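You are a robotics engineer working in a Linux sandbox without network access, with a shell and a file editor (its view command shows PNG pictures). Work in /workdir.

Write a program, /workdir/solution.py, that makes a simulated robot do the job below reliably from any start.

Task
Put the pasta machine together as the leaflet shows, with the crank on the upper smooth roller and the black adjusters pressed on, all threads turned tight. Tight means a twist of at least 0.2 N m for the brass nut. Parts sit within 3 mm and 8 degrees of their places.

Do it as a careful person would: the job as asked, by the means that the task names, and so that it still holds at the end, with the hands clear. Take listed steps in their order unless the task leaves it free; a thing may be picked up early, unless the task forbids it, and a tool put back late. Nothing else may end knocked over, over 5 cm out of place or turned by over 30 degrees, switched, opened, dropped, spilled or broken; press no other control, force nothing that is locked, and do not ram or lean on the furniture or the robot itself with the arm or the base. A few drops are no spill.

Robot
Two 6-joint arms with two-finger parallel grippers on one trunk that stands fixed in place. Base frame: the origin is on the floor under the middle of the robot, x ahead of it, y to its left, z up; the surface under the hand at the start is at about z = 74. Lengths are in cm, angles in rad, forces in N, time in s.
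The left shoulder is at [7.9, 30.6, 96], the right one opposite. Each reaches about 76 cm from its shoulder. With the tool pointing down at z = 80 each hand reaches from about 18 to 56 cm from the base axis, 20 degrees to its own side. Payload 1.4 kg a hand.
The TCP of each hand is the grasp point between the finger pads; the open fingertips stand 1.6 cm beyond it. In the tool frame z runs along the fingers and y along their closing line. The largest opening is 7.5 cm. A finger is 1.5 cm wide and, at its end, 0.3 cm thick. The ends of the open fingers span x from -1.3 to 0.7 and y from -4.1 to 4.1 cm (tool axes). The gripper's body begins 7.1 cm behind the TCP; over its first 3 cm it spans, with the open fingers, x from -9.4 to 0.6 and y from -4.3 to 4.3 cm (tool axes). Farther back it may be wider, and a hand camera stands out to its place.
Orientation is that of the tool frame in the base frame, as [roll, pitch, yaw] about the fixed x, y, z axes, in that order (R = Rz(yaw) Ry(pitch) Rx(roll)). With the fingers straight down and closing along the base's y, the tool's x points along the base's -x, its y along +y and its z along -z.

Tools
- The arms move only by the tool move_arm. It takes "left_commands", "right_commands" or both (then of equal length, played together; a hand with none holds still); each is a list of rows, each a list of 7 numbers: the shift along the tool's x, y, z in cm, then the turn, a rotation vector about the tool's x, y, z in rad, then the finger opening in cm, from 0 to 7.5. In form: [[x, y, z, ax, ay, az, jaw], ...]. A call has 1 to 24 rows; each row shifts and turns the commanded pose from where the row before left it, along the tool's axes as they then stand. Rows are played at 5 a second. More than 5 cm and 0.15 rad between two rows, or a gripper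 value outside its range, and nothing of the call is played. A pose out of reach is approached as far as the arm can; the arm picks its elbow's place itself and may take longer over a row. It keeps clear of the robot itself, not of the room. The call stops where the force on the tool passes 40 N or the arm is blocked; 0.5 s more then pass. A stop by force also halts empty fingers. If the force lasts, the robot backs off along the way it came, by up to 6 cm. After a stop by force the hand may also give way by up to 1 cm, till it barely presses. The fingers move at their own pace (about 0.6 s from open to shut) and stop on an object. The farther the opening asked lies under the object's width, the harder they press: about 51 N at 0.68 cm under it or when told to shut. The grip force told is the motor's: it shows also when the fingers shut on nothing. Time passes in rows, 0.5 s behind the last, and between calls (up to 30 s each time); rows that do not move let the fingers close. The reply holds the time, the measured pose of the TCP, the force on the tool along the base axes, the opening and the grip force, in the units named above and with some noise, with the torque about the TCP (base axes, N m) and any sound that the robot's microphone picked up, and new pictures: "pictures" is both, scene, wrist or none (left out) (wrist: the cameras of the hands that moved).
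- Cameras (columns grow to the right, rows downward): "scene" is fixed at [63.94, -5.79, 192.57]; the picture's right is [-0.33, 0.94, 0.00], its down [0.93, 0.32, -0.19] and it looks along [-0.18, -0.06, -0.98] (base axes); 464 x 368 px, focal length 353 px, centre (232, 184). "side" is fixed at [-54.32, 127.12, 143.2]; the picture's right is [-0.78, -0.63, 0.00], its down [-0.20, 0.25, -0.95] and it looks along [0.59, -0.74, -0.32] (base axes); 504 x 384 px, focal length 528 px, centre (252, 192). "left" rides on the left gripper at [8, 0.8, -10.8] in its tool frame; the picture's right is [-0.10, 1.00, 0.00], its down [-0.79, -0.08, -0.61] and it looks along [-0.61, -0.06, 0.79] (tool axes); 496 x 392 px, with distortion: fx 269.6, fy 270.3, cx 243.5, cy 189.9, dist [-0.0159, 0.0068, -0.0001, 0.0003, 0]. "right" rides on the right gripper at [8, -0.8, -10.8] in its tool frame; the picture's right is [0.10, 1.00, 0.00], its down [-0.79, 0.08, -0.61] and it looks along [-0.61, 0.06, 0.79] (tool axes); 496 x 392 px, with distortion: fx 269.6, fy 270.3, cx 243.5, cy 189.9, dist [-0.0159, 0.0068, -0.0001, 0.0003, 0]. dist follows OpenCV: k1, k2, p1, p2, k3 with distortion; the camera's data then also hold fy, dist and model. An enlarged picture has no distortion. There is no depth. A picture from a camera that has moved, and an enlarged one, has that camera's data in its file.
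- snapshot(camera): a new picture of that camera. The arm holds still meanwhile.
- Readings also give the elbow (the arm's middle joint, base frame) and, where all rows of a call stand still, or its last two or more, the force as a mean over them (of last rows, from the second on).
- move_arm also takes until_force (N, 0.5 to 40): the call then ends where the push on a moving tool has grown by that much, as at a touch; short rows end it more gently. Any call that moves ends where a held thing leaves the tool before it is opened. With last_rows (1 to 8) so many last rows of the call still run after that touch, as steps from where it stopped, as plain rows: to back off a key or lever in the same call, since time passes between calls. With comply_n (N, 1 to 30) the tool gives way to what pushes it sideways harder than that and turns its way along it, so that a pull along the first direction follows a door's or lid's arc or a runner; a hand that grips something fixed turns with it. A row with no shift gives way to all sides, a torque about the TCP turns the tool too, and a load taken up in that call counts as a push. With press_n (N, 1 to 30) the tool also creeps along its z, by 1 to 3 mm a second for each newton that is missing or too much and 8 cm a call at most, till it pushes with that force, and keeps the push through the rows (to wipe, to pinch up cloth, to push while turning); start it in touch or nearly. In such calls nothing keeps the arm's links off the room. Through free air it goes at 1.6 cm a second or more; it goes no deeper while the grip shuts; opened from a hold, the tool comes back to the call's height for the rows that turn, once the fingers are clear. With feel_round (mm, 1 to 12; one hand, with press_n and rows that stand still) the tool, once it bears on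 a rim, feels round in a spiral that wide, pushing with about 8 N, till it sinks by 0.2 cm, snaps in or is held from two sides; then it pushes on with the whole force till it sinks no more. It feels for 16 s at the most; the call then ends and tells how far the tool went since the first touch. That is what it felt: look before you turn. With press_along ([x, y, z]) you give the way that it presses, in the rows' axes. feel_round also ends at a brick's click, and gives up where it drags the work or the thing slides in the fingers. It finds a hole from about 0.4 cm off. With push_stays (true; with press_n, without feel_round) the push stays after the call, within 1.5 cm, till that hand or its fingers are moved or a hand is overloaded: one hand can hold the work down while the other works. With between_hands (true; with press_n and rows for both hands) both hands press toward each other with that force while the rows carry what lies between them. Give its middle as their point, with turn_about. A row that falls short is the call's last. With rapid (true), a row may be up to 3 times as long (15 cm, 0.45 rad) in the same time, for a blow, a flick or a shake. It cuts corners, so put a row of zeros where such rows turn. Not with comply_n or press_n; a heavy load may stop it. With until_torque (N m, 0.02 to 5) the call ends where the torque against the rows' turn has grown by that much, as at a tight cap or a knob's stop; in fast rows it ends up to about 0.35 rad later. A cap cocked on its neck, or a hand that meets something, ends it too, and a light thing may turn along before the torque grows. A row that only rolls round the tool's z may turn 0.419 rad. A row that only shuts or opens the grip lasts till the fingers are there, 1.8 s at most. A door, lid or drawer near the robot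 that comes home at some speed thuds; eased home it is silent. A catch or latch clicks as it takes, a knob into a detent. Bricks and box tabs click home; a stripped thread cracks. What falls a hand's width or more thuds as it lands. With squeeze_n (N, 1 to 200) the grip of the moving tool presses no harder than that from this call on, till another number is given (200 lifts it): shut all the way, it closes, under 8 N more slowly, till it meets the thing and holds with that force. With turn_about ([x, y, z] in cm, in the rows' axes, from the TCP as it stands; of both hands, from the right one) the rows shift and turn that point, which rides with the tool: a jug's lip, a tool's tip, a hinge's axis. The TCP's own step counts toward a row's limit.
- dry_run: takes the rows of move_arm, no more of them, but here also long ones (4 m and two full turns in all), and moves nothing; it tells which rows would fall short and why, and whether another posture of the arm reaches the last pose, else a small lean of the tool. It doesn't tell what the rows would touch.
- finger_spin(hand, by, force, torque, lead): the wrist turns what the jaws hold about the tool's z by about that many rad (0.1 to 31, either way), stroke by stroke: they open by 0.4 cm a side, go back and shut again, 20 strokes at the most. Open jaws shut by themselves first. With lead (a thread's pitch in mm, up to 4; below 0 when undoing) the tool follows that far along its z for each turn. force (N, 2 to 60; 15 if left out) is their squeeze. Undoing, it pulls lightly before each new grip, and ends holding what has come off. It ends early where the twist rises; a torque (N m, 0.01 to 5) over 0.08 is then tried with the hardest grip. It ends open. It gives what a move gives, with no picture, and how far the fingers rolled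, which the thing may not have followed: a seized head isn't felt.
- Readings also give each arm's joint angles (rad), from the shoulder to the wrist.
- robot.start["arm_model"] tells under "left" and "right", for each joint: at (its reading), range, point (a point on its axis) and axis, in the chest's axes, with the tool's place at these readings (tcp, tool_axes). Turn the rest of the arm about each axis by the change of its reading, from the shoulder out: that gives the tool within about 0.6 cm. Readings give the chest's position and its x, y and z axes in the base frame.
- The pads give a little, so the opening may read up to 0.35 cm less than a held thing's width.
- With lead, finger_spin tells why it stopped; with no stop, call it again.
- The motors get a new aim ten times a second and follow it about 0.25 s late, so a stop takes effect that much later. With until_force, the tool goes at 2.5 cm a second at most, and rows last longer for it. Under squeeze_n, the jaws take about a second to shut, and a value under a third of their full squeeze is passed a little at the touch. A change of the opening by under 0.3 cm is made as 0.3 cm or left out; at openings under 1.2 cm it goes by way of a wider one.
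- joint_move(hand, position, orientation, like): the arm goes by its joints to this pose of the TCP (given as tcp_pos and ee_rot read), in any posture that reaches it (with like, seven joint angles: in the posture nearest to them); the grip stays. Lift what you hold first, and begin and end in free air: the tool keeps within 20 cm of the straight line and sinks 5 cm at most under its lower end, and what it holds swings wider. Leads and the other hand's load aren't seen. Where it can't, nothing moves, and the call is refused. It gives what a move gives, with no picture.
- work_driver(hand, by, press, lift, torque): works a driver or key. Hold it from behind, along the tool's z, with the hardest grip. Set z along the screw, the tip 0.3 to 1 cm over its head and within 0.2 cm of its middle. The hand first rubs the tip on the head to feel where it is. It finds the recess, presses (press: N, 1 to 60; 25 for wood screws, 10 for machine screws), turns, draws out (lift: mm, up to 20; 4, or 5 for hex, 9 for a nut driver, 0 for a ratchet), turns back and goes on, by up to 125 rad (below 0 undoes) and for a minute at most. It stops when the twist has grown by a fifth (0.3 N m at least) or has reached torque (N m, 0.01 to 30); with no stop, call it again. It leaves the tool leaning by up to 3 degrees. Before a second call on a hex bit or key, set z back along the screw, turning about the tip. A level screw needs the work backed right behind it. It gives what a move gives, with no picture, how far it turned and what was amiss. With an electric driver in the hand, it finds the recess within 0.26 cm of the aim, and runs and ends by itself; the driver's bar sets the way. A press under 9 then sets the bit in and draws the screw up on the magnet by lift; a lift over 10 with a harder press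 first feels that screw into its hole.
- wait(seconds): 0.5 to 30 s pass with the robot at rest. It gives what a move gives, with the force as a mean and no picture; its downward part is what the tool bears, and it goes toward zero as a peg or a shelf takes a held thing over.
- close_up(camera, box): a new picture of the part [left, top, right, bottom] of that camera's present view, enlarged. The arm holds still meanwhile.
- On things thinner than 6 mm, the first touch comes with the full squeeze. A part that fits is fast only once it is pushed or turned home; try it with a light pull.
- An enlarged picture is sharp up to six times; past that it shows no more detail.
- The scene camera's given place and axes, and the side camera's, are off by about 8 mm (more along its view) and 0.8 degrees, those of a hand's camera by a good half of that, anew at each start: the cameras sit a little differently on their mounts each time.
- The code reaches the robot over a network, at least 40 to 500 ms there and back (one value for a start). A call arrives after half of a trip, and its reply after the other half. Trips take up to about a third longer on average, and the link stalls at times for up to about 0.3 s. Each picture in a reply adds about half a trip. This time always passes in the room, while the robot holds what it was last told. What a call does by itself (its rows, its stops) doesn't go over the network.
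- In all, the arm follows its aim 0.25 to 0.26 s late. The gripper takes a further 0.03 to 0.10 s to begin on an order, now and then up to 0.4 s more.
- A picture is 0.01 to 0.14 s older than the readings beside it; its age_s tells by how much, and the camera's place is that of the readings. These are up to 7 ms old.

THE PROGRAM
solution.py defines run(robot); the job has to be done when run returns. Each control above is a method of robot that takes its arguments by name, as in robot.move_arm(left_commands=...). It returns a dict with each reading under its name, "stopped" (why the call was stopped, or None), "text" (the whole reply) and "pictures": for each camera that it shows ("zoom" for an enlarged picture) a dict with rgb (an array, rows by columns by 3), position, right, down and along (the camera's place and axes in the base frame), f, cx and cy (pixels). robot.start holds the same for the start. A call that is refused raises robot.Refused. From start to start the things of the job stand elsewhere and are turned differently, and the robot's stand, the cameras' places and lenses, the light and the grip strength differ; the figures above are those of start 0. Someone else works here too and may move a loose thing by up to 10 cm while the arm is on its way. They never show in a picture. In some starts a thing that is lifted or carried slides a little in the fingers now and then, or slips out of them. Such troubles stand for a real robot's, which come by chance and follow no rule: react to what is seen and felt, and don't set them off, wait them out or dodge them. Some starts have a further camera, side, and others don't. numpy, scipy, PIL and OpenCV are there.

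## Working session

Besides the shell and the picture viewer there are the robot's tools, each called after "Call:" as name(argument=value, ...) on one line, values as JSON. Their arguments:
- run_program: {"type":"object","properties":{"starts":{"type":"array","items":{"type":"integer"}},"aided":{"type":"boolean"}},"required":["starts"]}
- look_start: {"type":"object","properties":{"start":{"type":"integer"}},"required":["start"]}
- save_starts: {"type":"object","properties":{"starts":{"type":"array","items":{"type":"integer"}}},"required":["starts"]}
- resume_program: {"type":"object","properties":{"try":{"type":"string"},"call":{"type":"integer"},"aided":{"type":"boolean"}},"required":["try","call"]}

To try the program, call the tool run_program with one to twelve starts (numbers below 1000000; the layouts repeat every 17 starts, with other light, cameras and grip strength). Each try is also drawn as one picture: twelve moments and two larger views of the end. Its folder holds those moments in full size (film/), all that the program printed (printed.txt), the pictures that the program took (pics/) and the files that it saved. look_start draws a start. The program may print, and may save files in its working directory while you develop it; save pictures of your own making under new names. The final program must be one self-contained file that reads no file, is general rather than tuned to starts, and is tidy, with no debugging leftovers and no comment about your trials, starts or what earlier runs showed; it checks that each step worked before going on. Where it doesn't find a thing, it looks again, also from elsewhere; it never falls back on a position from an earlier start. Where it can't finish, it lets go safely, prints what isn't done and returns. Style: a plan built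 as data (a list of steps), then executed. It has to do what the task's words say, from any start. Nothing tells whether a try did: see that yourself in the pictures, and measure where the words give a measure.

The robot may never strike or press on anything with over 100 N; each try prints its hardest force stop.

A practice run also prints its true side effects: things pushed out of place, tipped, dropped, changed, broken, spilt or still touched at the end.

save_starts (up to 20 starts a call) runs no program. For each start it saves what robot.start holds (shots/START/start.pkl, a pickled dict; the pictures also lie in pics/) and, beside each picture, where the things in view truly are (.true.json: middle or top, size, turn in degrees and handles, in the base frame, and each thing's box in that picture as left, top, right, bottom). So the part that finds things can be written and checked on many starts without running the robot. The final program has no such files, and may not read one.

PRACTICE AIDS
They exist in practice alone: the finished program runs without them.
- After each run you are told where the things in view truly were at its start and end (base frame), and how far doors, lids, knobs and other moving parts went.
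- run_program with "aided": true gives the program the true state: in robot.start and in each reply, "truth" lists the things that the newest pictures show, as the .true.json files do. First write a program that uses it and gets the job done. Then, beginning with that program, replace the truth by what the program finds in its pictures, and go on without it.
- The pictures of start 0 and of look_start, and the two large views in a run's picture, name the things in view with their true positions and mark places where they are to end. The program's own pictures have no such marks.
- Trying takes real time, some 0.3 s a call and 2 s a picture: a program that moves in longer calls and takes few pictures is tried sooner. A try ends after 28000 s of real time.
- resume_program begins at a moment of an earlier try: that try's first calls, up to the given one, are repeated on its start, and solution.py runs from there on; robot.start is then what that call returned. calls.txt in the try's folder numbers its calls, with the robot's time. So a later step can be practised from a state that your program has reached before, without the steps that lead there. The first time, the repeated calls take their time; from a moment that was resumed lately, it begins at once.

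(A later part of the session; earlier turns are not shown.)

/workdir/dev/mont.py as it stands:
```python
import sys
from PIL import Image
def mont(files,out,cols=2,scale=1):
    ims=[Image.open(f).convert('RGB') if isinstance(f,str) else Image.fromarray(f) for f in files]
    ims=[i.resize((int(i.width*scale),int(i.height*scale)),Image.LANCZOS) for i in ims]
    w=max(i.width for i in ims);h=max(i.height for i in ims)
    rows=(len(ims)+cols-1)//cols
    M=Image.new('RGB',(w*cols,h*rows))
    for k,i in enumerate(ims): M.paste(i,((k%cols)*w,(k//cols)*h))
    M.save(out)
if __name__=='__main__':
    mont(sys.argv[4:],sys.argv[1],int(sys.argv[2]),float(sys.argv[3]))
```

View /tmp/ends3.png

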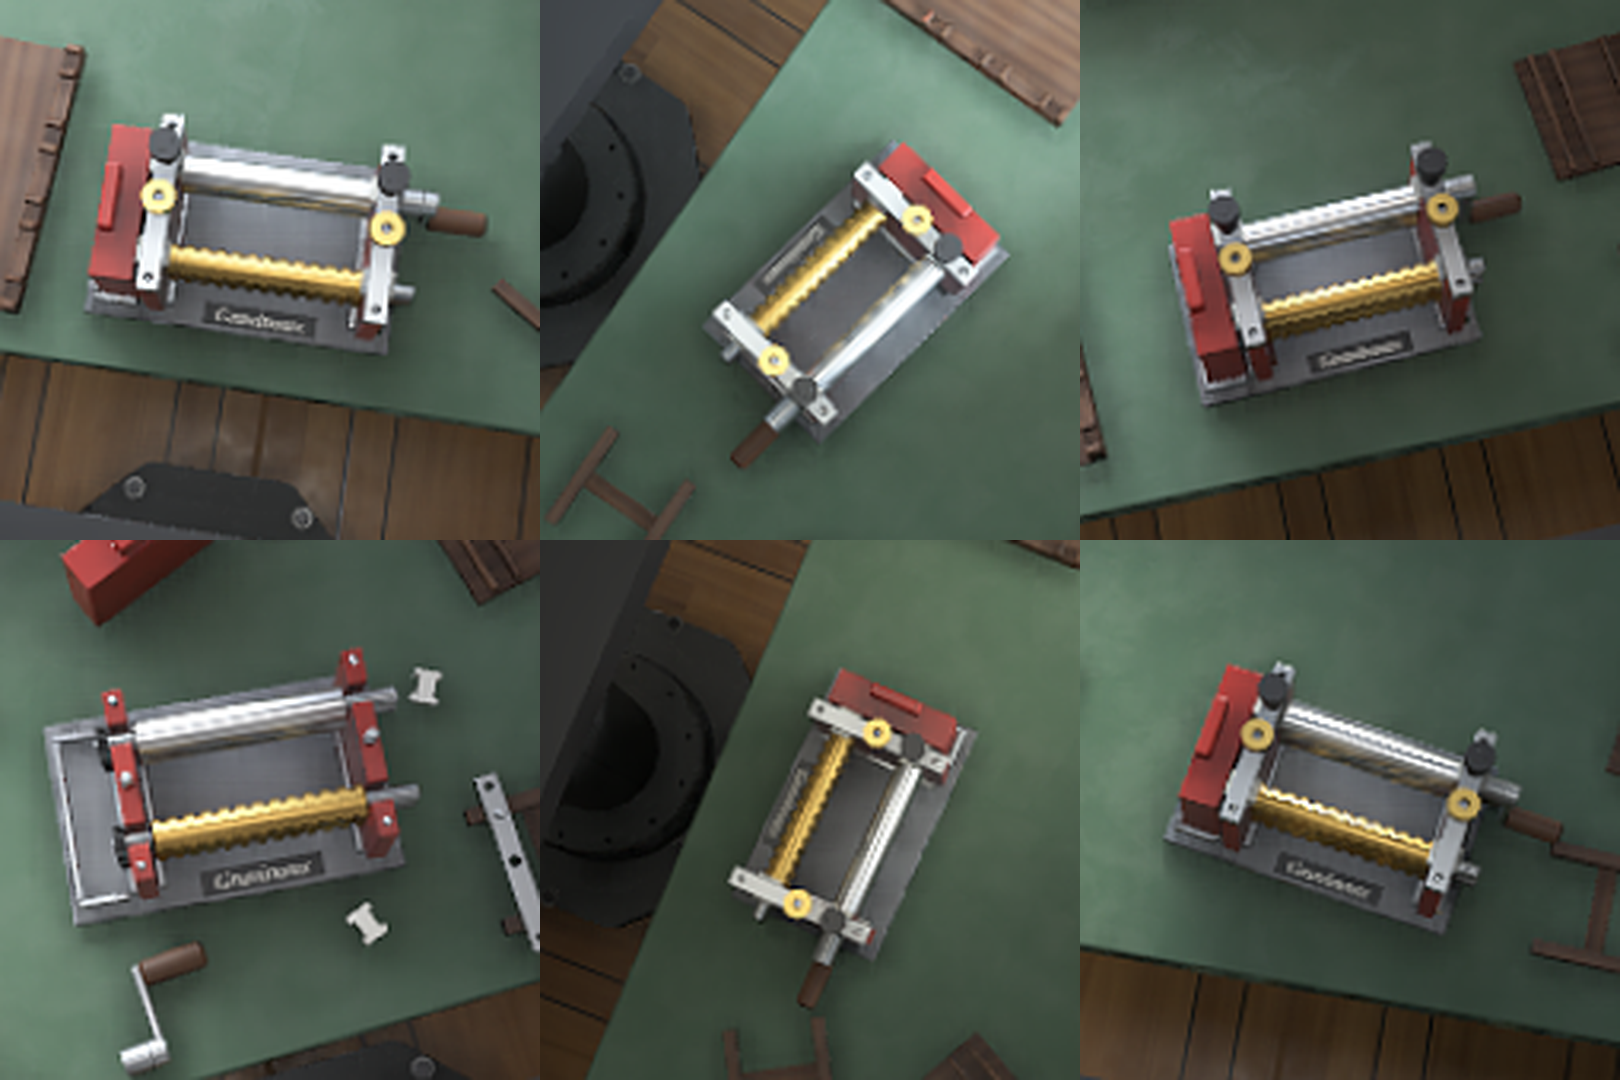

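View /workdir/runs/077_start161/film.png

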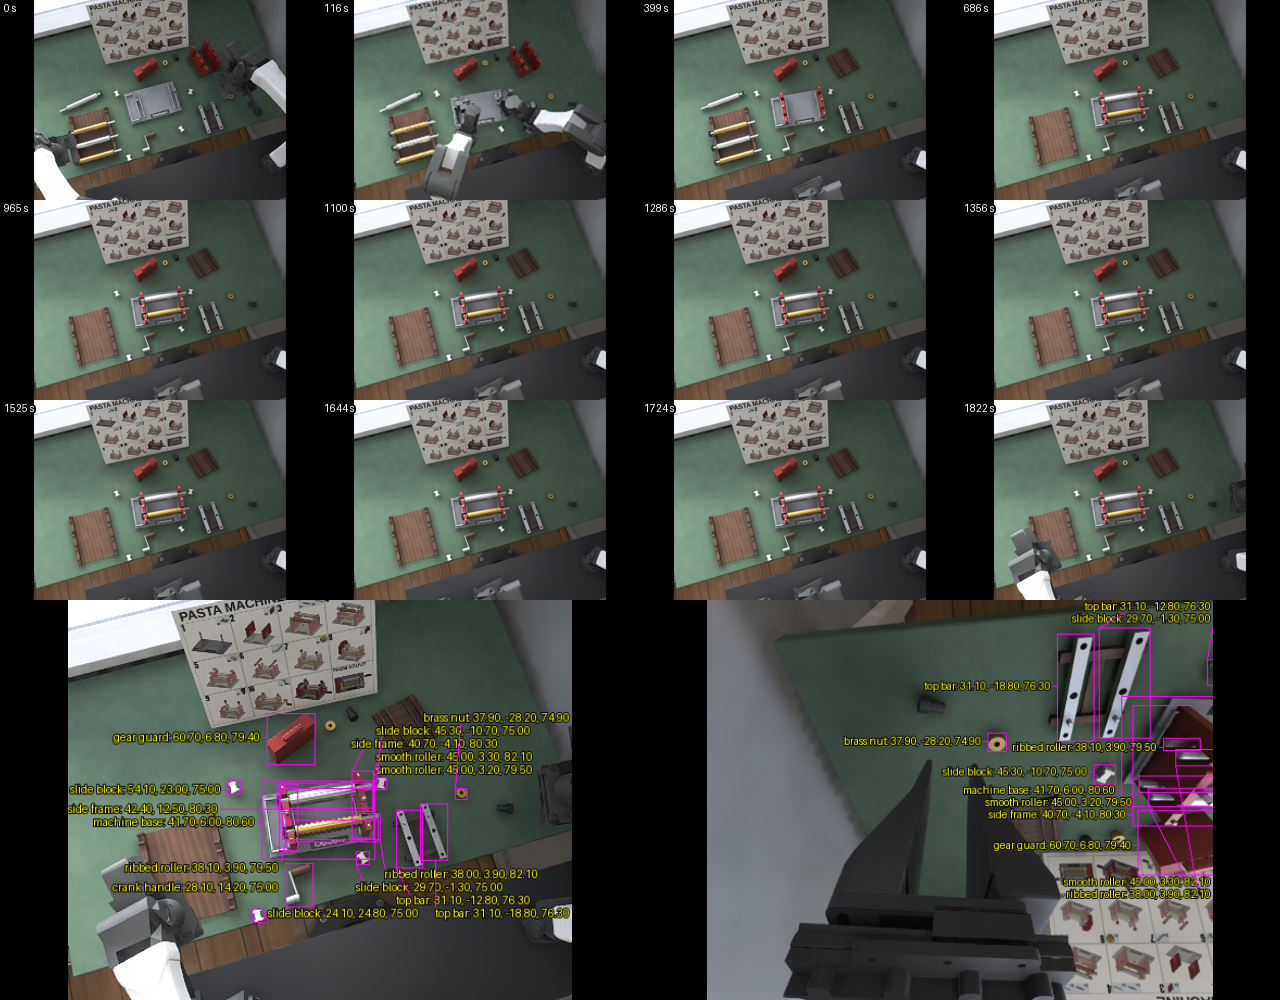

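```bash
cd /workdir; ls dev /tmp/*.py; awk '$2>355 && $2<700' runs/077_start161/calls.txt | awk '{printf "%s:%s:%s ", $1,int($2),substr($4,1,2)}' | fold -w 220; echo; tail -n +$(grep -n "^def main" runs/072_start151/solution.py | cut -d: -f1) runs/072_start151/solution.py
```

```text
/tmp/b10.py
/tmp/b2.py
/tmp/b3.py
/tmp/b4.py
/tmp/b5.py
/tmp/b6.py
/tmp/b7.py
/tmp/b8.py
/tmp/b9.py
/tmp/c.py
/tmp/c115.py
/tmp/d.py
/tmp/dbg.py
/tmp/e.py
/tmp/e1.py
/tmp/f.py
/tmp/f1.py
/tmp/f2.py
/tmp/far.py
/tmp/final.py
/tmp/fing.py
/tmp/probe.py
/tmp/q.py
/tmp/s115.py
/tmp/t.py
/tmp/t14.py
/tmp/t2.py
/tmp/t_nut.py
/tmp/t_r.py
/tmp/t_s.py
/tmp/tb.py
/tmp/tg.py
/tmp/tp.py
/tmp/tp2.py
/tmp/tp3.py
/tmp/tw.py
/tmp/v.py
/tmp/w.py
/tmp/x.py
/tmp/x1.py

dev:
build.py
data
drops.py
ed.py
ends.py
far.py
far2.py
final.py
lg.sh
lib.py
log.sh
mont.py
q_.py
rig.py
t_aside.py
t_berth.py
t_bite.py
t_bite2.py
t_bite3.py
t_bite4.py
t_bite5.py
t_cal.py
t_cov.py
t_d.py
t_dbg.py
t_far.py
t_farstat.py
t_final.py
t_fric.py
t_gear.py
t_in.py
t_lean.py
t_pin.py
t_plan.py
t_q.py
t_rest.py
t_self.py
t_show.py
t_stable.py
t_survey.py
t_sv.py
t_taps.py
t_taps2.py
t_tp.py
t_tug.py
t_way.py
t_way2.py
taps.py
trace.py
191:356:mo 192:359:mo 193:359:cl 194:365:mo 195:366:mo 196:366:cl 197:369:mo 198:372:mo 199:372:cl 200:378:mo 201:378:cl 202:384:mo 203:388:mo 204:388:cl 205:390:wa 206:395:mo 207:397:mo 208:399:mo 209:399:sn 210:399:cl 
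211:399:cl 212:399:cl 213:399:cl 214:399:cl 215:399:cl 216:399:cl 217:399:cl 218:400:cl 219:419:mo 220:422:mo 221:422:cl 222:428:mo 223:428:cl 224:433:mo 225:437:mo 226:437:cl 227:443:mo 228:445:mo 229:445:cl 230:452:mo 
231:456:mo 232:457:jo 233:457:cl 234:459:mo 235:461:mo 236:463:mo 237:464:mo 238:466:mo 239:466:cl 240:473:mo 241:473:cl 242:474:mo 243:477:mo 244:479:mo 245:480:mo 246:482:mo 247:483:mo 248:485:mo 249:486:mo 250:487:cl 
251:492:mo 252:492:cl 253:494:mo 254:495:mo 255:496:mo 256:498:mo 257:499:mo 258:501:mo 259:502:mo 260:504:mo 261:504:cl 262:510:mo 263:510:cl 264:514:mo 265:516:mo 266:517:mo 267:519:mo 268:520:mo 269:522:mo 270:524:mo 
271:524:cl 272:525:jo 273:530:mo 274:530:cl 275:535:mo 276:537:mo 277:538:mo 278:539:mo 279:540:mo 280:541:mo 281:542:mo 282:544:mo 283:545:mo 284:547:mo 285:547:cl 286:555:mo 287:557:mo 288:557:cl 289:561:mo 290:561:cl 
291:563:mo 292:567:mo 293:567:cl 294:569:mo 295:572:mo 296:572:cl 297:575:mo 298:578:mo 299:578:cl 300:580:mo 301:583:mo 302:585:mo 303:587:mo 304:588:mo 305:589:mo 306:591:mo 307:591:cl 308:593:jo 309:598:mo 310:601:mo 
311:601:cl 312:603:mo 313:605:mo 314:607:mo 315:608:mo 316:610:mo 317:610:cl 318:616:mo 319:616:cl 320:619:mo 321:621:mo 322:623:mo 323:625:mo 324:627:mo 325:628:mo 326:630:mo 327:632:mo 328:632:cl 329:634:mo 330:635:jo 
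331:635:cl 332:636:cl 333:639:mo 334:639:cl 335:641:mo 336:642:mo 337:644:mo 338:644:mo 339:646:wa 340:647:wa 341:648:jo 342:651:mo 343:652:jo 344:654:mo 345:654:sn 346:654:cl 347:654:cl 348:654:cl 349:654:cl 350:655:cl 
351:655:cl 352:655:cl 353:655:cl 354:655:cl 355:663:mo 356:664:mo 357:664:sn 358:664:cl 359:665:cl 360:665:cl 361:665:cl 362:665:cl 363:665:cl 364:665:cl 365:665:cl 366:665:cl 367:673:mo 368:675:mo 369:675:sn 370:675:cl 
371:675:cl 372:675:cl 373:675:cl 374:675:cl 375:675:cl 376:675:cl 377:676:cl 378:676:cl 379:684:mo 380:685:mo 381:685:sn 382:685:cl 383:686:cl 384:686:cl 385:686:cl 386:686:cl 387:686:cl 388:686:cl 389:686:cl 390:686:cl 
391:694:mo 392:696:mo 393:696:sn 394:696:cl 395:696:cl 396:696:cl 397:696:cl 398:696:cl 399:696:cl 400:696:cl 401:697:cl 402:697:cl 
==> runs/072_start151/solution.py <==
def main(robot): _run(robot)
def resume(robot,f):
    world=restore(robot,f); carry_out(world,make_plan())
def run(robot):
    try: main(Counted(robot))
    except Exception: trace(traceback.format_exc()); print('CRASH')
    import resource; trace('END real %.0f cpu %.0f rss %d'%(time.time()-_T0,time.process_time(),resource.getrusage(0).ru_maxrss/1024))
def snap(tag,view,bodies):
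    os.makedirs('ov',exist_ok=True); im=view.rgb[:,:,::-1].copy(); bl=Solids((b.shape,b.T) for b in bodies)
    for b in bodies:
        if b.matched:
            e=view.visible(b.shape,b.T,bl,250)
            for p in view.project(apply(b.T,e[:,:3])): cv2.circle(im,(int(p[0]*8),int(p[1]*8)),5,(255,255,0),-1,cv2.LINE_AA,3)
    cv2.imwrite('ov/%04d_%s.jpg'%(_N[0],tag.replace(' ','_')),im)
    names=_names()
    pickle.dump(dict(rgb=cv2.imencode('.jpg',view.rgb,[cv2.IMWRITE_JPEG_QUALITY,96,cv2.IMWRITE_JPEG_SAMPLING_FACTOR,cv2.IMWRITE_JPEG_SAMPLING_FACTOR_444])[1],f=view.f,c=view.c,size=view.size,T=view.T,
        bodies=[(names.get(id(b.shape)) or b.shape.solid_list,b.T,b.matched) for b in bodies]),open('ov/%04d_%s.pkl'%(_N[0],tag.replace(' ','_')),'wb'))
def record_view(v):
    w=copy.copy(v); w.maps={}; w.paints=None; d=dict(w.__dict__); d['rgb']=cv2.imencode('.jpg',v.rgb,[cv2.IMWRITE_JPEG_QUALITY,97,cv2.IMWRITE_JPEG_SAMPLING_FACTOR,cv2.IMWRITE_JPEG_SAMPLING_FACTOR_444])[1]
    pickle.dump(d,open('view_%d.pkl'%_N[0],'wb'))
_print=print
def print(*a,file=None):
    _print(*a,file=file) if file else _print(' '.join(map(str,a))[:110])


def main(robot):
    now=robot.start
    robot.start=dict(pickle.load(open('/workdir/shots/151/start.pkl','rb')))
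    world=World(robot); world.arms['left'].halted(robot.wait(seconds=0.5))
    for arm in world.arms.values(): arm.jaw=float(min(7.5,arm.width))
    world.survey()
    world.things=[]
    for seat in SEATS[:4]:
        t=Thing(Sighting(seat.kind,world.machine@seat.T,None,1.0)); t.seat=seat.T; t.proven=True; world.things.append(t); world.filled[seat]=t
    world.orderly=None; world.survey(); learn_arms(world)
    plan=make_plan(); world.achieved={s.goal for s in plan[:8]}
    carry_out(world,plan[:9])tail: cannot open '3707' for reading: No such file or directory
```

```bash
cd /workdir; cat src/k_motion.py; cat src/c_tground.py
```

```text
# ---------------------------------------------------------------- moving about without touching anything

def clearance(world, arm, tools, opening, solids, carried=None):
    """For each tool pose the least distance from arm, hand and carried points to table, things and the other arm."""
    tools = np.reshape(tools, (-1, 4, 4))
    centres, radii = arm.balls(tools, opening)
    own = np.inf
    if carried is not None:
        points = carried @ tools[:, :3, :3].transpose(0, 2, 1) + tools[:, None, :3, 3]
        own = np.linalg.norm(points[:, :, None] - centres[:, None, radii == LINK_RADIUS][:, :, :5], axis=3).min((1, 2)) - LINK_RADIUS - 1
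        centres, radii = np.concatenate([centres, points], 1), np.concatenate([radii, np.full(len(carried), 0.3)])
    right, left = world.sides
    room = np.minimum.reduce([centres[..., 2] - world.level, centres[..., 1] - right, left - centres[..., 1]]) - radii
    small = radii < 2
    for chosen, within in ((small, 4.5), (~small, 8.0)):
        points = centres[:, chosen].reshape(-1, 3)
        distance = solids.distance(points, within).reshape(len(tools), -1) - radii[chosen]
        room[:, chosen] = np.minimum(room[:, chosen], distance)
    return np.minimum(room.min(1), own)


def arm_room(arm, tools):
    other = arm.partner
    mine, radii = arm.balls(tools, arm.width)
    theirs, sizes = other.balls(other.tool, other.width)
    a, b = radii > 1.1, sizes > 1.1
    apart = np.linalg.norm(mine[:, a, None] - theirs[0, b], axis=3) - radii[a, None] - sizes[b]
    return apart.min((1, 2))


def joint_path(arm, corners):
    """Joint angles row by row along straight pieces, gentle at both ends."""
    dense = np.vstack([np.linspace(a, b, 12, endpoint=False) for a, b in zip(corners, corners[1:])] + [corners[-1]])
    poses = [arm.kin.forward(q) for q in dense]
    rows = np.cumsum([0] + [max(d / 3.6, a / 0.125, 1e-9) for d, a in map(gap, poses, poses[1:])])
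    ease = np.array([0.25, 0.85])
    marks = np.concatenate([ease, np.linspace(0.85, rows[-1] - 0.85, math.ceil(rows[-1] - 1.7) + 1)[1:-1], rows[-1] - ease[::-1], rows[-1:]]) \
        if rows[-1] > 2.2 else rows[-1] * np.array([0.15, 0.5, 0.85, 1])
    return np.stack([np.interp(marks, rows, column) for column in dense.T], 1)


def joint_travel(a, b):
    """About how far the arm's parts go between two postures."""
    return np.abs(b - a) @ (50, 50, 40, 25, 20, 10)


def branch_out(trees, postures, is_clear):
    """Grows two trees of ways toward given postures in turn, till a clear piece joins them; gives the whole way, or None."""
    nearest = lambda tree, q: min(tree, key=lambda way: joint_travel(way[-1], q))
    for k, target in enumerate(postures):
        way = nearest(trees[k % 2], target)
        tips = (way[-1] + share * (target - way[-1]) for share in (1, 0.5, 0.2))
        tip = next((q for q in tips if is_clear(way[-1], q)), None)
        if tip is not None:
            trees[k % 2].append(way + [tip])
            other = nearest(trees[1 - k % 2], tip)
            if is_clear(tip, other[-1]):
                return (way + [tip] + other[::-1])[::-1 if k % 2 else 1]
    return None


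def route(world, arm, goal, opening, inland=None, slant=0.0, growth=0.08, detours=0):
    """Corners in joint space of a way to the goal that keeps clear of everything, or None.

    With inland, a held part stays that far inside the table's edge, or as far as it is at the ends of the way.
    With slant, it leaves the edge behind by so much for each centimetre that it rises.
    growth is the room that each centimetre out of a tight place has to gain; detours counts the random postures to try."""
    start, end = arm.q, arm.kin.solve(goal)[0][0]
    solids = world.obstacles()
    carried = apply(arm.grasp, arm.held.shape.outline) if arm.held else None
    room = lambda tools: np.minimum(clearance(world, arm, tools, opening, solids, carried), arm_room(arm, tools) - 2)
    ends = np.array([arm.tool, goal])
    slack = room(ends) - 0.25
    if slack[1] < -1.25 or arm.kin.margin(goal)[0] < -0.15:
        return None
    depth = lambda tools: world.inland((tools @ arm.grasp @ pose(arm.held.shape.centre))[:, :3, 3]).min()
    inland = inland and min(inland, depth(ends) - 1.5)

    def drawn_off(q, back, height):
        T = arm.kin.forward(q) @ shift(z=-back)
        rise = height * EZ + (slant and world.inward(T[:3, 3]) * np.clip(14 - depth(T[None]), 0, slant * height))
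        straight, margin, _ = arm.kin.solve(np.array([moved(T, rise), T]))
        if margin[0] > 0.03 or margin[1] < 0:
            return np.clip(straight[0], *arm.kin.limits.T)
        return straight[1] - np.eye(6)[1] * height / max(30.0, np.linalg.norm(T[:2, 3] - arm.kin.root[:2]))

    def is_clear(a, b, gain=growth):
        """Whether a straight piece has room, which has to grow by gain with the distance from the way's ends."""
        length = joint_travel(a, b)
        fine = np.array([d / length for d in (0.35, 0.7, 1.1, 1.6, 2.8, 4.5) if d < length / 2])
        shares = np.concatenate([np.linspace(0, 1, min(2 + int(length / 2), 45)), fine, 1 - fine])
        tools = np.array([arm.kin.forward(a + s * (b - a)) for s in shares])
        away = np.linalg.norm(tools[:, None, :3, 3] - ends[:, :3, 3], axis=2)
        return (inland is None or depth(tools) > inland) and (room(tools) >= np.minimum(2.0, (slack + gain * away).min(1))).all()

    def ways_out(q):
        """Lists of corners that lead from an end of the way into open air, each with its length."""
        ways = []
        for back in (0, 3, 7):
            way = [q, drawn_off(q, back, 0)][:1 + bool(back)]
            if len(way) == 1 or is_clear(*way):
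                ways.append((1.5 * back, way))
                for height in (4, 8, 13, 19, 26):
                    way = way + [drawn_off(q, back, height)]
                    if not is_clear(*way[-2:]):
                        break
                    ways.append((1.5 * back + height, way))
        return ways

    if is_clear(start, end, 0.4):
        return [start, end]
    exits = [sorted(ways_out(q), key=lambda item: item[0]) for q in (start, end)]
    pairs = sorted(itertools.product(*exits), key=lambda pair: pair[0][0] + pair[1][0])
    for gain, ((_, out), (_, back)) in itertools.product((0.4, 0.08), pairs[:25] + pairs[25::5]):
        if is_clear(out[-1], back[-1], gain):
            return out + back[::-1]
    middle = arm.kin.solve(tool_pose(arm.kin.root + ((36, 0, 6) if inland else (26, 0, 8)), 0, 0.3))[0][0]
    halves = []
    for q, ways in zip((start, end), exits):
        via = np.concatenate([q[:1], middle[1:]])
        halves.append(next((way + [via] for _, way in ways if is_clear(way[-1], via)), None))
    if all(halves) and is_clear(halves[0][-1], halves[1][-1]):
        return halves[0] + halves[1][::-1]
    random = np.random.default_rng(int(arm.reply["time"]))
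    postures = random.dirichlet((0.5, 0.5, 1), detours) @ (start, end, middle) + random.normal(0, 0.3, (detours, 6))
    return branch_out([[way for _, way in ways] for ways in exits], np.clip(postures, *(arm.kin.limits + (0.4, -0.3)).T), is_clear)


def find_way(world, arm, goal, opening, detours=200):
    """The most careful route that there is to a pose, or None."""
    manners = [dict(inland=9.0, slant=0.6), dict(inland=9.0)] * bool(arm.held) + [dict(detours=detours), dict(growth=0.0, detours=detours)]
    return next(filter(None, (route(world, arm, goal, opening, **manner) for manner in manners)), None)


def travel(world, arm, goal, opening=None, rest=1):
    """Takes the hand to a pose through free air; the other arm makes way if it has to."""
    opening = arm.jaw if opening is None else opening
    wide = arm.width if arm.held else max(opening, arm.width)
    steady(world, arm)
    corners = find_way(world, arm, goal, wide, 0) if arm_room(arm, goal)[0] > 4 else None
    if corners is None:
        park(world, arm.partner)
        corners = find_way(world, arm, goal, wide)
    if corners is None:
        world.letdowns.append((arm, goal))
    arm.jaw = float(min(opening, WIDEST))
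    go_along(world, arm, corners, rest)


class NoWay(Trouble):
    """No route keeps clear of everything."""


def go_along(world, arm, corners, rest=1):
    if corners is None:
        raise NoWay(f"the {arm.hand} arm finds no free way")
    arrived = arm.follow(joint_path(arm, corners), rest=rest)
    check_hold(world, arm)
    if not arrived:
        raise Trouble(f"the {arm.hand} arm was stopped on its way")
    steady(world, arm)


def steady(world, arm):
    """Gives an arm whose commanded pose is in doubt a known one, if it has room for that."""
    carried = apply(arm.grasp, arm.held.shape.outline) if arm.held else None
    if (arm.adrift or arm.calls > 16) and clearance(world, arm, arm.tool, arm.width, world.obstacles(), carried)[0] > 1.2:
        arm.anchor()
        check_hold(world, arm)


def parking_poses(arm):
    """Poses with the hand drawn in high beside its shoulder."""
    outward = -arm.kin.side
    places = ((0.2, 18), (0.7, 18), (-0.5, 18), (-1.0, 16), (-1.45, 15))
    return [tool_pose(arm.kin.root + (radius * math.cos(a), outward * radius * math.sin(a), 4), outward * a, 0.1) for a, radius in places]


def is_parked(arm):
    return gap(arm.tool, parking_poses(arm)[0])[0] < 3


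def park(world, arm):
    if not is_parked(arm):
        steady(world, arm)
        go_along(world, arm, find_way(world, arm, parking_poses(arm)[0], arm.width))


def clear_the_view(world, unseen):
    """Parks both arms where they hide least from the scene camera, above all of what is unseen; gives what they hide."""
    view = world.expected_view()
    weight = (world.work_area(view) & ~world.work_area(view, 22)) * (1 + 20 * unseen)
    for arm in world.arms.values():
        poses = parking_poses(arm)
        hidden = [(world.arm_mask(view, [(arm, T)]) * weight).sum() + 30 * k for k, T in enumerate(poses)]
        travel(world, arm, poses[np.argmin(hidden + 1e9 * (arm_room(arm, np.array(poses)) < 8))])
    return world.arm_mask(view, [(arm, arm.tool) for arm in world.arms.values()])


def viewing_poses(world, arm, target, count, near=20, far=36):
    """Random tool poses, well clear of everything, from which the hand's camera sees the target."""
    random = np.random.default_rng(int(arm.reply["time"]))
    sight, tools = arm.mount[:3, :3] @ unit((0, -0.3, 1)), []
    towards = math.atan2(*(target - arm.kin.root)[1::-1])
    for _ in range(count):
        R = tool_pose((0, 0, 0), towards + random.uniform(-1.7, 1.7), random.uniform(-0.7, 0.9), random.uniform(-0.7, 0.7))[:3, :3]
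        if (R @ sight)[2] < -0.5:
            tools.append(pose(target - random.uniform(near, far) * R @ sight - R @ arm.mount[:3, 3], R))
    tools = np.array(tools)
    q, margin, _ = arm.kin.solve(tools)
    tools = tools[(margin > 0.15) & (np.abs(q[:, 4] - QUARTER) < 1.0) & (tools[:, 2, 3] > world.level + 14)]
    return tools[np.minimum(clearance(world, arm, tools, arm.width, world.obstacles()), arm_room(arm, tools) - 3) > 2.9] if len(tools) else tools


def look_at_machine(world, arm):
    """Places the machine by a picture of a hand's camera, or else of the scene's."""
    border = 1.0 + 3 * world.calibration.doubt(arm) if arm else 8.0
    return world.sight_machine(arm, world.close_up(arm, apply(world.machine, BASE.shape.corners), border))


def confirm_machine(world, arm):
    if not look_at_machine(world, arm):
        raise Trouble("the machine is not where it was")


def look_from_elsewhere(world, arm, points, but=()):
    """Takes the hand to a nearby pose from which its camera has a free view of some points from another side."""
    target, solids = points.mean(0), world.obstacles(but)
    tools = next((found for far in (26, 45) if len(found := viewing_poses(world, arm, target, 400, 16, far))), None)
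    if tools is None:
        raise Trouble(f"the {arm.hand} hand finds no place to look from")
    eyes = (tools @ arm.mount)[:, :3, 3]
    sides = np.array([unit(eye - target) @ unit(arm.camera[:3, 3] - target) for eye in eyes])
    hidden = np.array([solids.hidden(eye, points) for eye in eyes])
    costs = np.abs(arm.kin.solve(tools)[0] - arm.q).max(1) + 3 * (sides > 0.9) - (eyes[:, 2] - target[2]) / 20 + 6 * hidden.mean(1)
    travel(world, arm, tools[costs.argmin()], rest=2)


def calibrate(world, arm, looks):
    """Looks at the machine from the poses that tell most about the arm's errors."""
    calibration = world.calibration
    park(world, arm.partner)
    tools = list(viewing_poses(world, arm, apply(world.machine, (-1.8, 0, 3)), 500))
    good = 0
    for _ in range(2 * looks):
        def worth(T):
            q = arm.kin.solve(T)[0][0]
            rows = calibration.hand_rows(arm.hand, arm.kin, q, arm.kin.holding_torque(q), T @ arm.mount)
            return np.linalg.slogdet(calibration.expect(rows) + spread(0.05, 0.1))[1] - 0.5 * np.abs(q - arm.q).max()
        if good == looks or not tools:
            break
        travel(world, arm, tools.pop(int(np.argmax([worth(T) for T in tools]))), rest=2)
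        good += look_at_machine(world, arm)
    if good < looks - 1:
        raise Trouble(f"the {arm.hand} hand's camera does not make out the machine")
# ---------------------------------------------------------------- maps of the table

class Chart:
    """A raster over the table."""

    CELL, ORIGIN, SIZE = 0.25, np.array([10.0, -75.0]), (340, 600)

    def cells(self, points):
        return np.round((points[..., :2] - self.ORIGIN) / self.CELL).astype(np.int32)

    def paint(self, raster, points, value):
        cv2.fillConvexPoly(raster, cv2.convexHull(self.cells(points)[:, ::-1]), float(value))

    def read(self, raster, points):
        cells = np.clip(self.cells(points), 0, np.array(self.SIZE) - 1)
        return raster[cells[..., 0], cells[..., 1]]


class Relief(Chart):
    """The heights of the table and of the things, up to a top, on which a fallen part can come to lie."""

    def __init__(self, level, placed=(), top=3.4):
        self.level, self.placed, self.heights = level, placed, np.full(self.SIZE, level, np.float32)
        for hull in sorted((apply(T, hull) for shape, T in placed for hull in shape.hulls), key=lambda hull: hull[:, 2].max()):
            if hull[:, 2].max() < level + top:
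                self.paint(self.heights, hull, hull[:, 2].max())

    def under(self, shape, T):
        """Points of a shape and the heights under them; a graze at its rim does not count."""
        points, centre = apply(T, shape.skin), apply(T, shape.centre)
        inward = unit((centre - points) * (1, 1, 0) + 1e-6)
        return points, np.minimum(self.read(self.heights, points), self.read(self.heights, points + 0.4 * inward))

    def sunk(self, shape, T):
        points, heights = self.under(shape, T)
        return max(0.0, np.percentile(heights - points[:, 2], 98) - 0.3)

    def bears(self, shape, T):
        return self.under(shape, T)[1].max() > self.level + 0.1

    def props(self, shape, T):
        """Whether something stands against the upper half of a leaning shape."""
        points = apply(T, shape.skin)
        return abs(Solids(self.placed).distance(points[points[:, 2] > points[:, 2].mean() - 1]).min()) < 1.2

    def settle(self, shape, T, eye):
        """The pose, about the same for this eye, in which a shape rests on what is under it."""
        for _ in range(2 * int(self.bears(shape, T))):
            (points, heights), centre = self.under(shape, T), apply(T, shape.centre)
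            levers = np.column_stack([np.ones(len(points)), (points - centre)[:, :2]])
            rise, a, b = linprog((1, 0, 0), -levers, points[:, 2] - heights, bounds=[(None, None)] + 2 * [(-0.035 * shape.radius, 0.035 * shape.radius)]).x
            T = nudge(T, np.concatenate([(eye - centre) * rise / (eye - centre)[2], (b, -a, 0)]), centre)
        return T
```

```bash
cd /workdir; awk '$1>=120 && $1<=206' runs/077_start161/calls.txt | awk '{printf "%s:%s:%s ", $1,int($2),substr($4,1,2)}' | fold -w 220; echo; ls runs/077_start161/pics | grep png | awk -F_ '$1>=150 && $1<=335' | sort -n | tr '\n' ' '; echo; python3 dev/mont.py /tmp/m.png 3 1.0 $(for n in 317 319 328 331 332 334; do ls runs/077_start161/pics/${n}_*.png; done); grep -lE "index 0 is out" runs/0[5-7]*/printed.txt runs/0[5-7]*/log.txt 2>/dev/null
```

```text
120:225:mo 121:225:cl 122:232:mo 123:232:cl 124:232:cl 125:234:mo 126:237:mo 127:237:cl 128:237:cl 129:239:mo 130:241:mo 131:243:mo 132:245:mo 133:247:mo 134:249:mo 135:251:mo 136:252:mo 137:255:mo 138:257:mo 139:258:mo 
140:259:mo 141:261:mo 142:261:cl 143:267:mo 144:268:jo 145:272:mo 146:272:cl 147:274:mo 148:275:mo 149:276:mo 150:277:mo 151:280:mo 152:280:mo 153:283:mo 154:283:cl 155:286:mo 156:287:wa 157:288:wa 158:289:jo 159:294:mo 
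160:295:mo 161:296:jo 162:298:mo 163:298:sn 164:299:cl 165:299:cl 166:299:cl 167:299:cl 168:299:cl 169:299:cl 170:299:cl 171:299:cl 172:299:cl 173:318:mo 174:323:mo 175:325:mo 176:325:cl 177:327:wa 178:333:mo 179:334:mo 
180:336:mo 181:337:sn 182:337:cl 183:337:cl 184:337:cl 185:337:cl 186:337:cl 187:337:cl 188:337:cl 189:337:cl 190:337:cl 191:356:mo 192:359:mo 193:359:cl 194:365:mo 195:366:mo 196:366:cl 197:369:mo 198:372:mo 199:372:cl 
200:378:mo 201:378:cl 202:384:mo 203:388:mo 204:388:cl 205:390:wa 206:395:mo 
150_zoom.png 153_zoom.png 154_zoom.png 170_zoom.png 174_zoom.png 183_zoom.png 193_scene.png 194_zoom.png 195_zoom.png 196_zoom.png 197_zoom.png 198_zoom.png 199_zoom.png 200_zoom.png 201_zoom.png 202_zoom.png 207_zoom.png 213_scene.png 214_zoom.png 215_zoom.png 216_zoom.png 217_zoom.png 218_zoom.png 219_zoom.png 220_zoom.png 221_zoom.png 222_zoom.png 226_zoom.png 229_zoom.png 232_zoom.png 235_zoom.png 238_zoom.png 244_scene.png 245_zoom.png 246_zoom.png 247_zoom.png 248_zoom.png 249_zoom.png 250_zoom.png 251_zoom.png 252_zoom.png 253_zoom.png 257_zoom.png 259_zoom.png 262_zoom.png 265_zoom.png 270_zoom.png 276_zoom.png 278_zoom.png 288_zoom.png 290_zoom.png 300_zoom.png 302_zoom.png 310_zoom.png 314_zoom.png 325_zoom.png 328_zoom.png 331_zoom.png 334_zoom.png 
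runs/077_start161/printed.txtls: cannot access 'runs/077_start161/pics/317_*.png': No such file or directory
ls: cannot access 'runs/077_start161/pics/319_*.png': No such file or directory
ls: cannot access 'runs/077_start161/pics/332_*.png': No such file or directory
```

View /tmp/m.png

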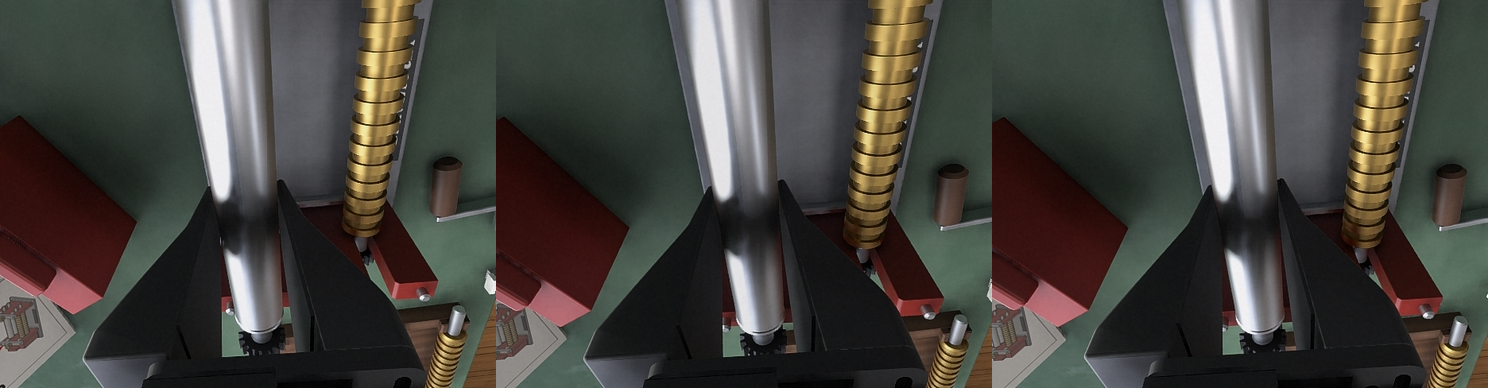

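```bash
cd /workdir; ls runs/077_start161/pics | grep png | awk -F_ '$1>=335 && $1<=420' | sort -n | tr '\n' ' '; L=$(ls runs/077_start161/pics | grep png | sort -n | awk -F_ '$1>=335' | awk '/scene/{exit} {print}' | tail -7); echo; echo $L; python3 dev/mont.py /tmp/m.png 3 1.0 $(for n in $L 207_zoom.png 238_zoom.png; do echo runs/077_start161/pics/$n; done); cat runs/077_start161/pics/207_zoom.json; echo; cat runs/077_start161/pics/238_zoom.json; grep -n "def contour" -A22 src/c_shape.py; grep -n "def on_level" -A8 src/e_view.py; grep -n "def crop" -A22 src/e_view.py
```

```text
337_zoom.png 340_zoom.png 349_zoom.png 353_zoom.png 359_zoom.png 361_zoom.png 371_zoom.png 374_zoom.png 375_zoom.png 377_zoom.png 388_scene.png 389_zoom.png 390_zoom.png 391_zoom.png 392_zoom.png 393_zoom.png 394_zoom.png 395_zoom.png 396_zoom.png 397_zoom.png 400_scene.png 401_zoom.png 402_zoom.png 403_zoom.png 404_zoom.png 405_zoom.png 406_zoom.png 407_zoom.png 408_zoom.png 409_zoom.png 412_scene.png 413_zoom.png 414_zoom.png 415_zoom.png 416_zoom.png 417_zoom.png 418_zoom.png 419_zoom.png 420_zoom.png 
353_zoom.png 359_zoom.png 361_zoom.png 371_zoom.png 374_zoom.png 375_zoom.png 377_zoom.png
{"position": [55.58, 25.45, 87.68], "right": [-0.9987, -0.0218, 0.0454], "down": [0.027, 0.5295, 0.8479], "along": [-0.0425, 0.848, -0.5283], "f": 384.7, "cx": 287.1, "cy": 272.8, "age_s": 0.046}
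{"position": [53.02, 27.46, 89.95], "right": [-0.9891, -0.011, -0.1473], "down": [-0.1169, 0.6669, 0.7359], "along": [0.0901, 0.745, -0.6609], "f": 365.8, "cx": 274.2, "cy": 259.3, "age_s": 0.048}119:    def contour(self, eye):
120-        """Points and directions of the edges that face an eye at this place (in the shape's own frame)."""
121-        sight = unit(eye - self.edges[:, :3])
122-        facing = np.stack([(sight * self.edges[:, k:k + 3]).sum(1) for k in (6, 9)])
123-        found = [self.edges[(facing.max(0) > 0.08) & ((facing.min(0) < 0.05) | (self.edges[:, 12] == 0)), :6]]
124-        for a, b, radius in self.cones:
125-            along = unit(b - a)
126-            across = eye - a - along * ((eye - a) @ along)
127-            far = np.linalg.norm(across)
128-            if far > 1.5 * radius:
129-                count = max(2, round(np.linalg.norm(b - a) / self.spacing))
130-                axis = a + (np.arange(count)[:, None] + 0.5) / count * (b - a)
131-                cos = radius / far
132-                for sign in (-1, 1):
133-                    offset = radius * (cos * across + sign * math.sqrt(1 - cos * cos) * np.cross(along, across)) / far
134-                    found.append(np.hstack([axis + offset, np.tile(along, (count, 1))]))
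135-        return np.vstack(found)
136-
137-
138-class Solids:
139-    """The solids of several placed shapes, for line-of-sight and distance questions."""
140-
141-    def __init__(self, placed):
75:    def on_level(self, pixels, z):
76-        rays = self.rays(pixels)
77-        return self.T[:3, 3] + rays * ((z - self.T[2, 3]) / rays[..., 2:])
78-
79-    def scale(self, point):
80-        """Pixels per cm at a point."""
81-        return self.f[0] / max(1.0, (point - self.T[:3, 3]) @ self.T[:3, 2])
82-
83-    def grazes(self, point):
45:    def crop(self, point, radius, most=math.inf):
46-        """The part of the picture round a point, shrunk to at most `most` pixels per cm."""
47-        scale, middle = self.scale(point), self.project(point)
48-        low = np.clip(np.round(middle - radius * scale), 0, self.size - 16).astype(int)
49-        high = np.clip(np.round(middle + radius * scale), low + 16, self.size).astype(int)
50-        part = copy.copy(self)
51-        part.size = np.maximum(np.round((high - low) * min(1.0, most / scale)), 8).astype(int)
52-        factor = part.size / (high - low)
53-        cut = lambda image: cv2.resize(image[low[1]:high[1], low[0]:high[0]], tuple(part.size), interpolation=cv2.INTER_AREA)
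54-        part.rgb, part.maps = cut(self.rgb), {}
55-        part.paints = None if self.paints is None else np.array([cut(layer) for layer in self.paints])
56-        part.f, part.c = self.f * factor, (self.c - low + 0.5) * factor - 0.5
57-        return part
58-
59-    def project(self, points):
60-        local = (np.asarray(points, float) - self.T[:3, 3]) @ self.T[:3, :3]
61-        return local[..., :2] / np.maximum(local[..., 2:], 0.5) * self.f + self.c
62-
63-    def inside(self, pixels, border=3):
64-        return ((pixels > border) & (pixels < self.size - 1 - border)).all(-1)
65-
66-    def marks(self, mask, points):
67-        """A mask's values where the picture shows these points."""
```

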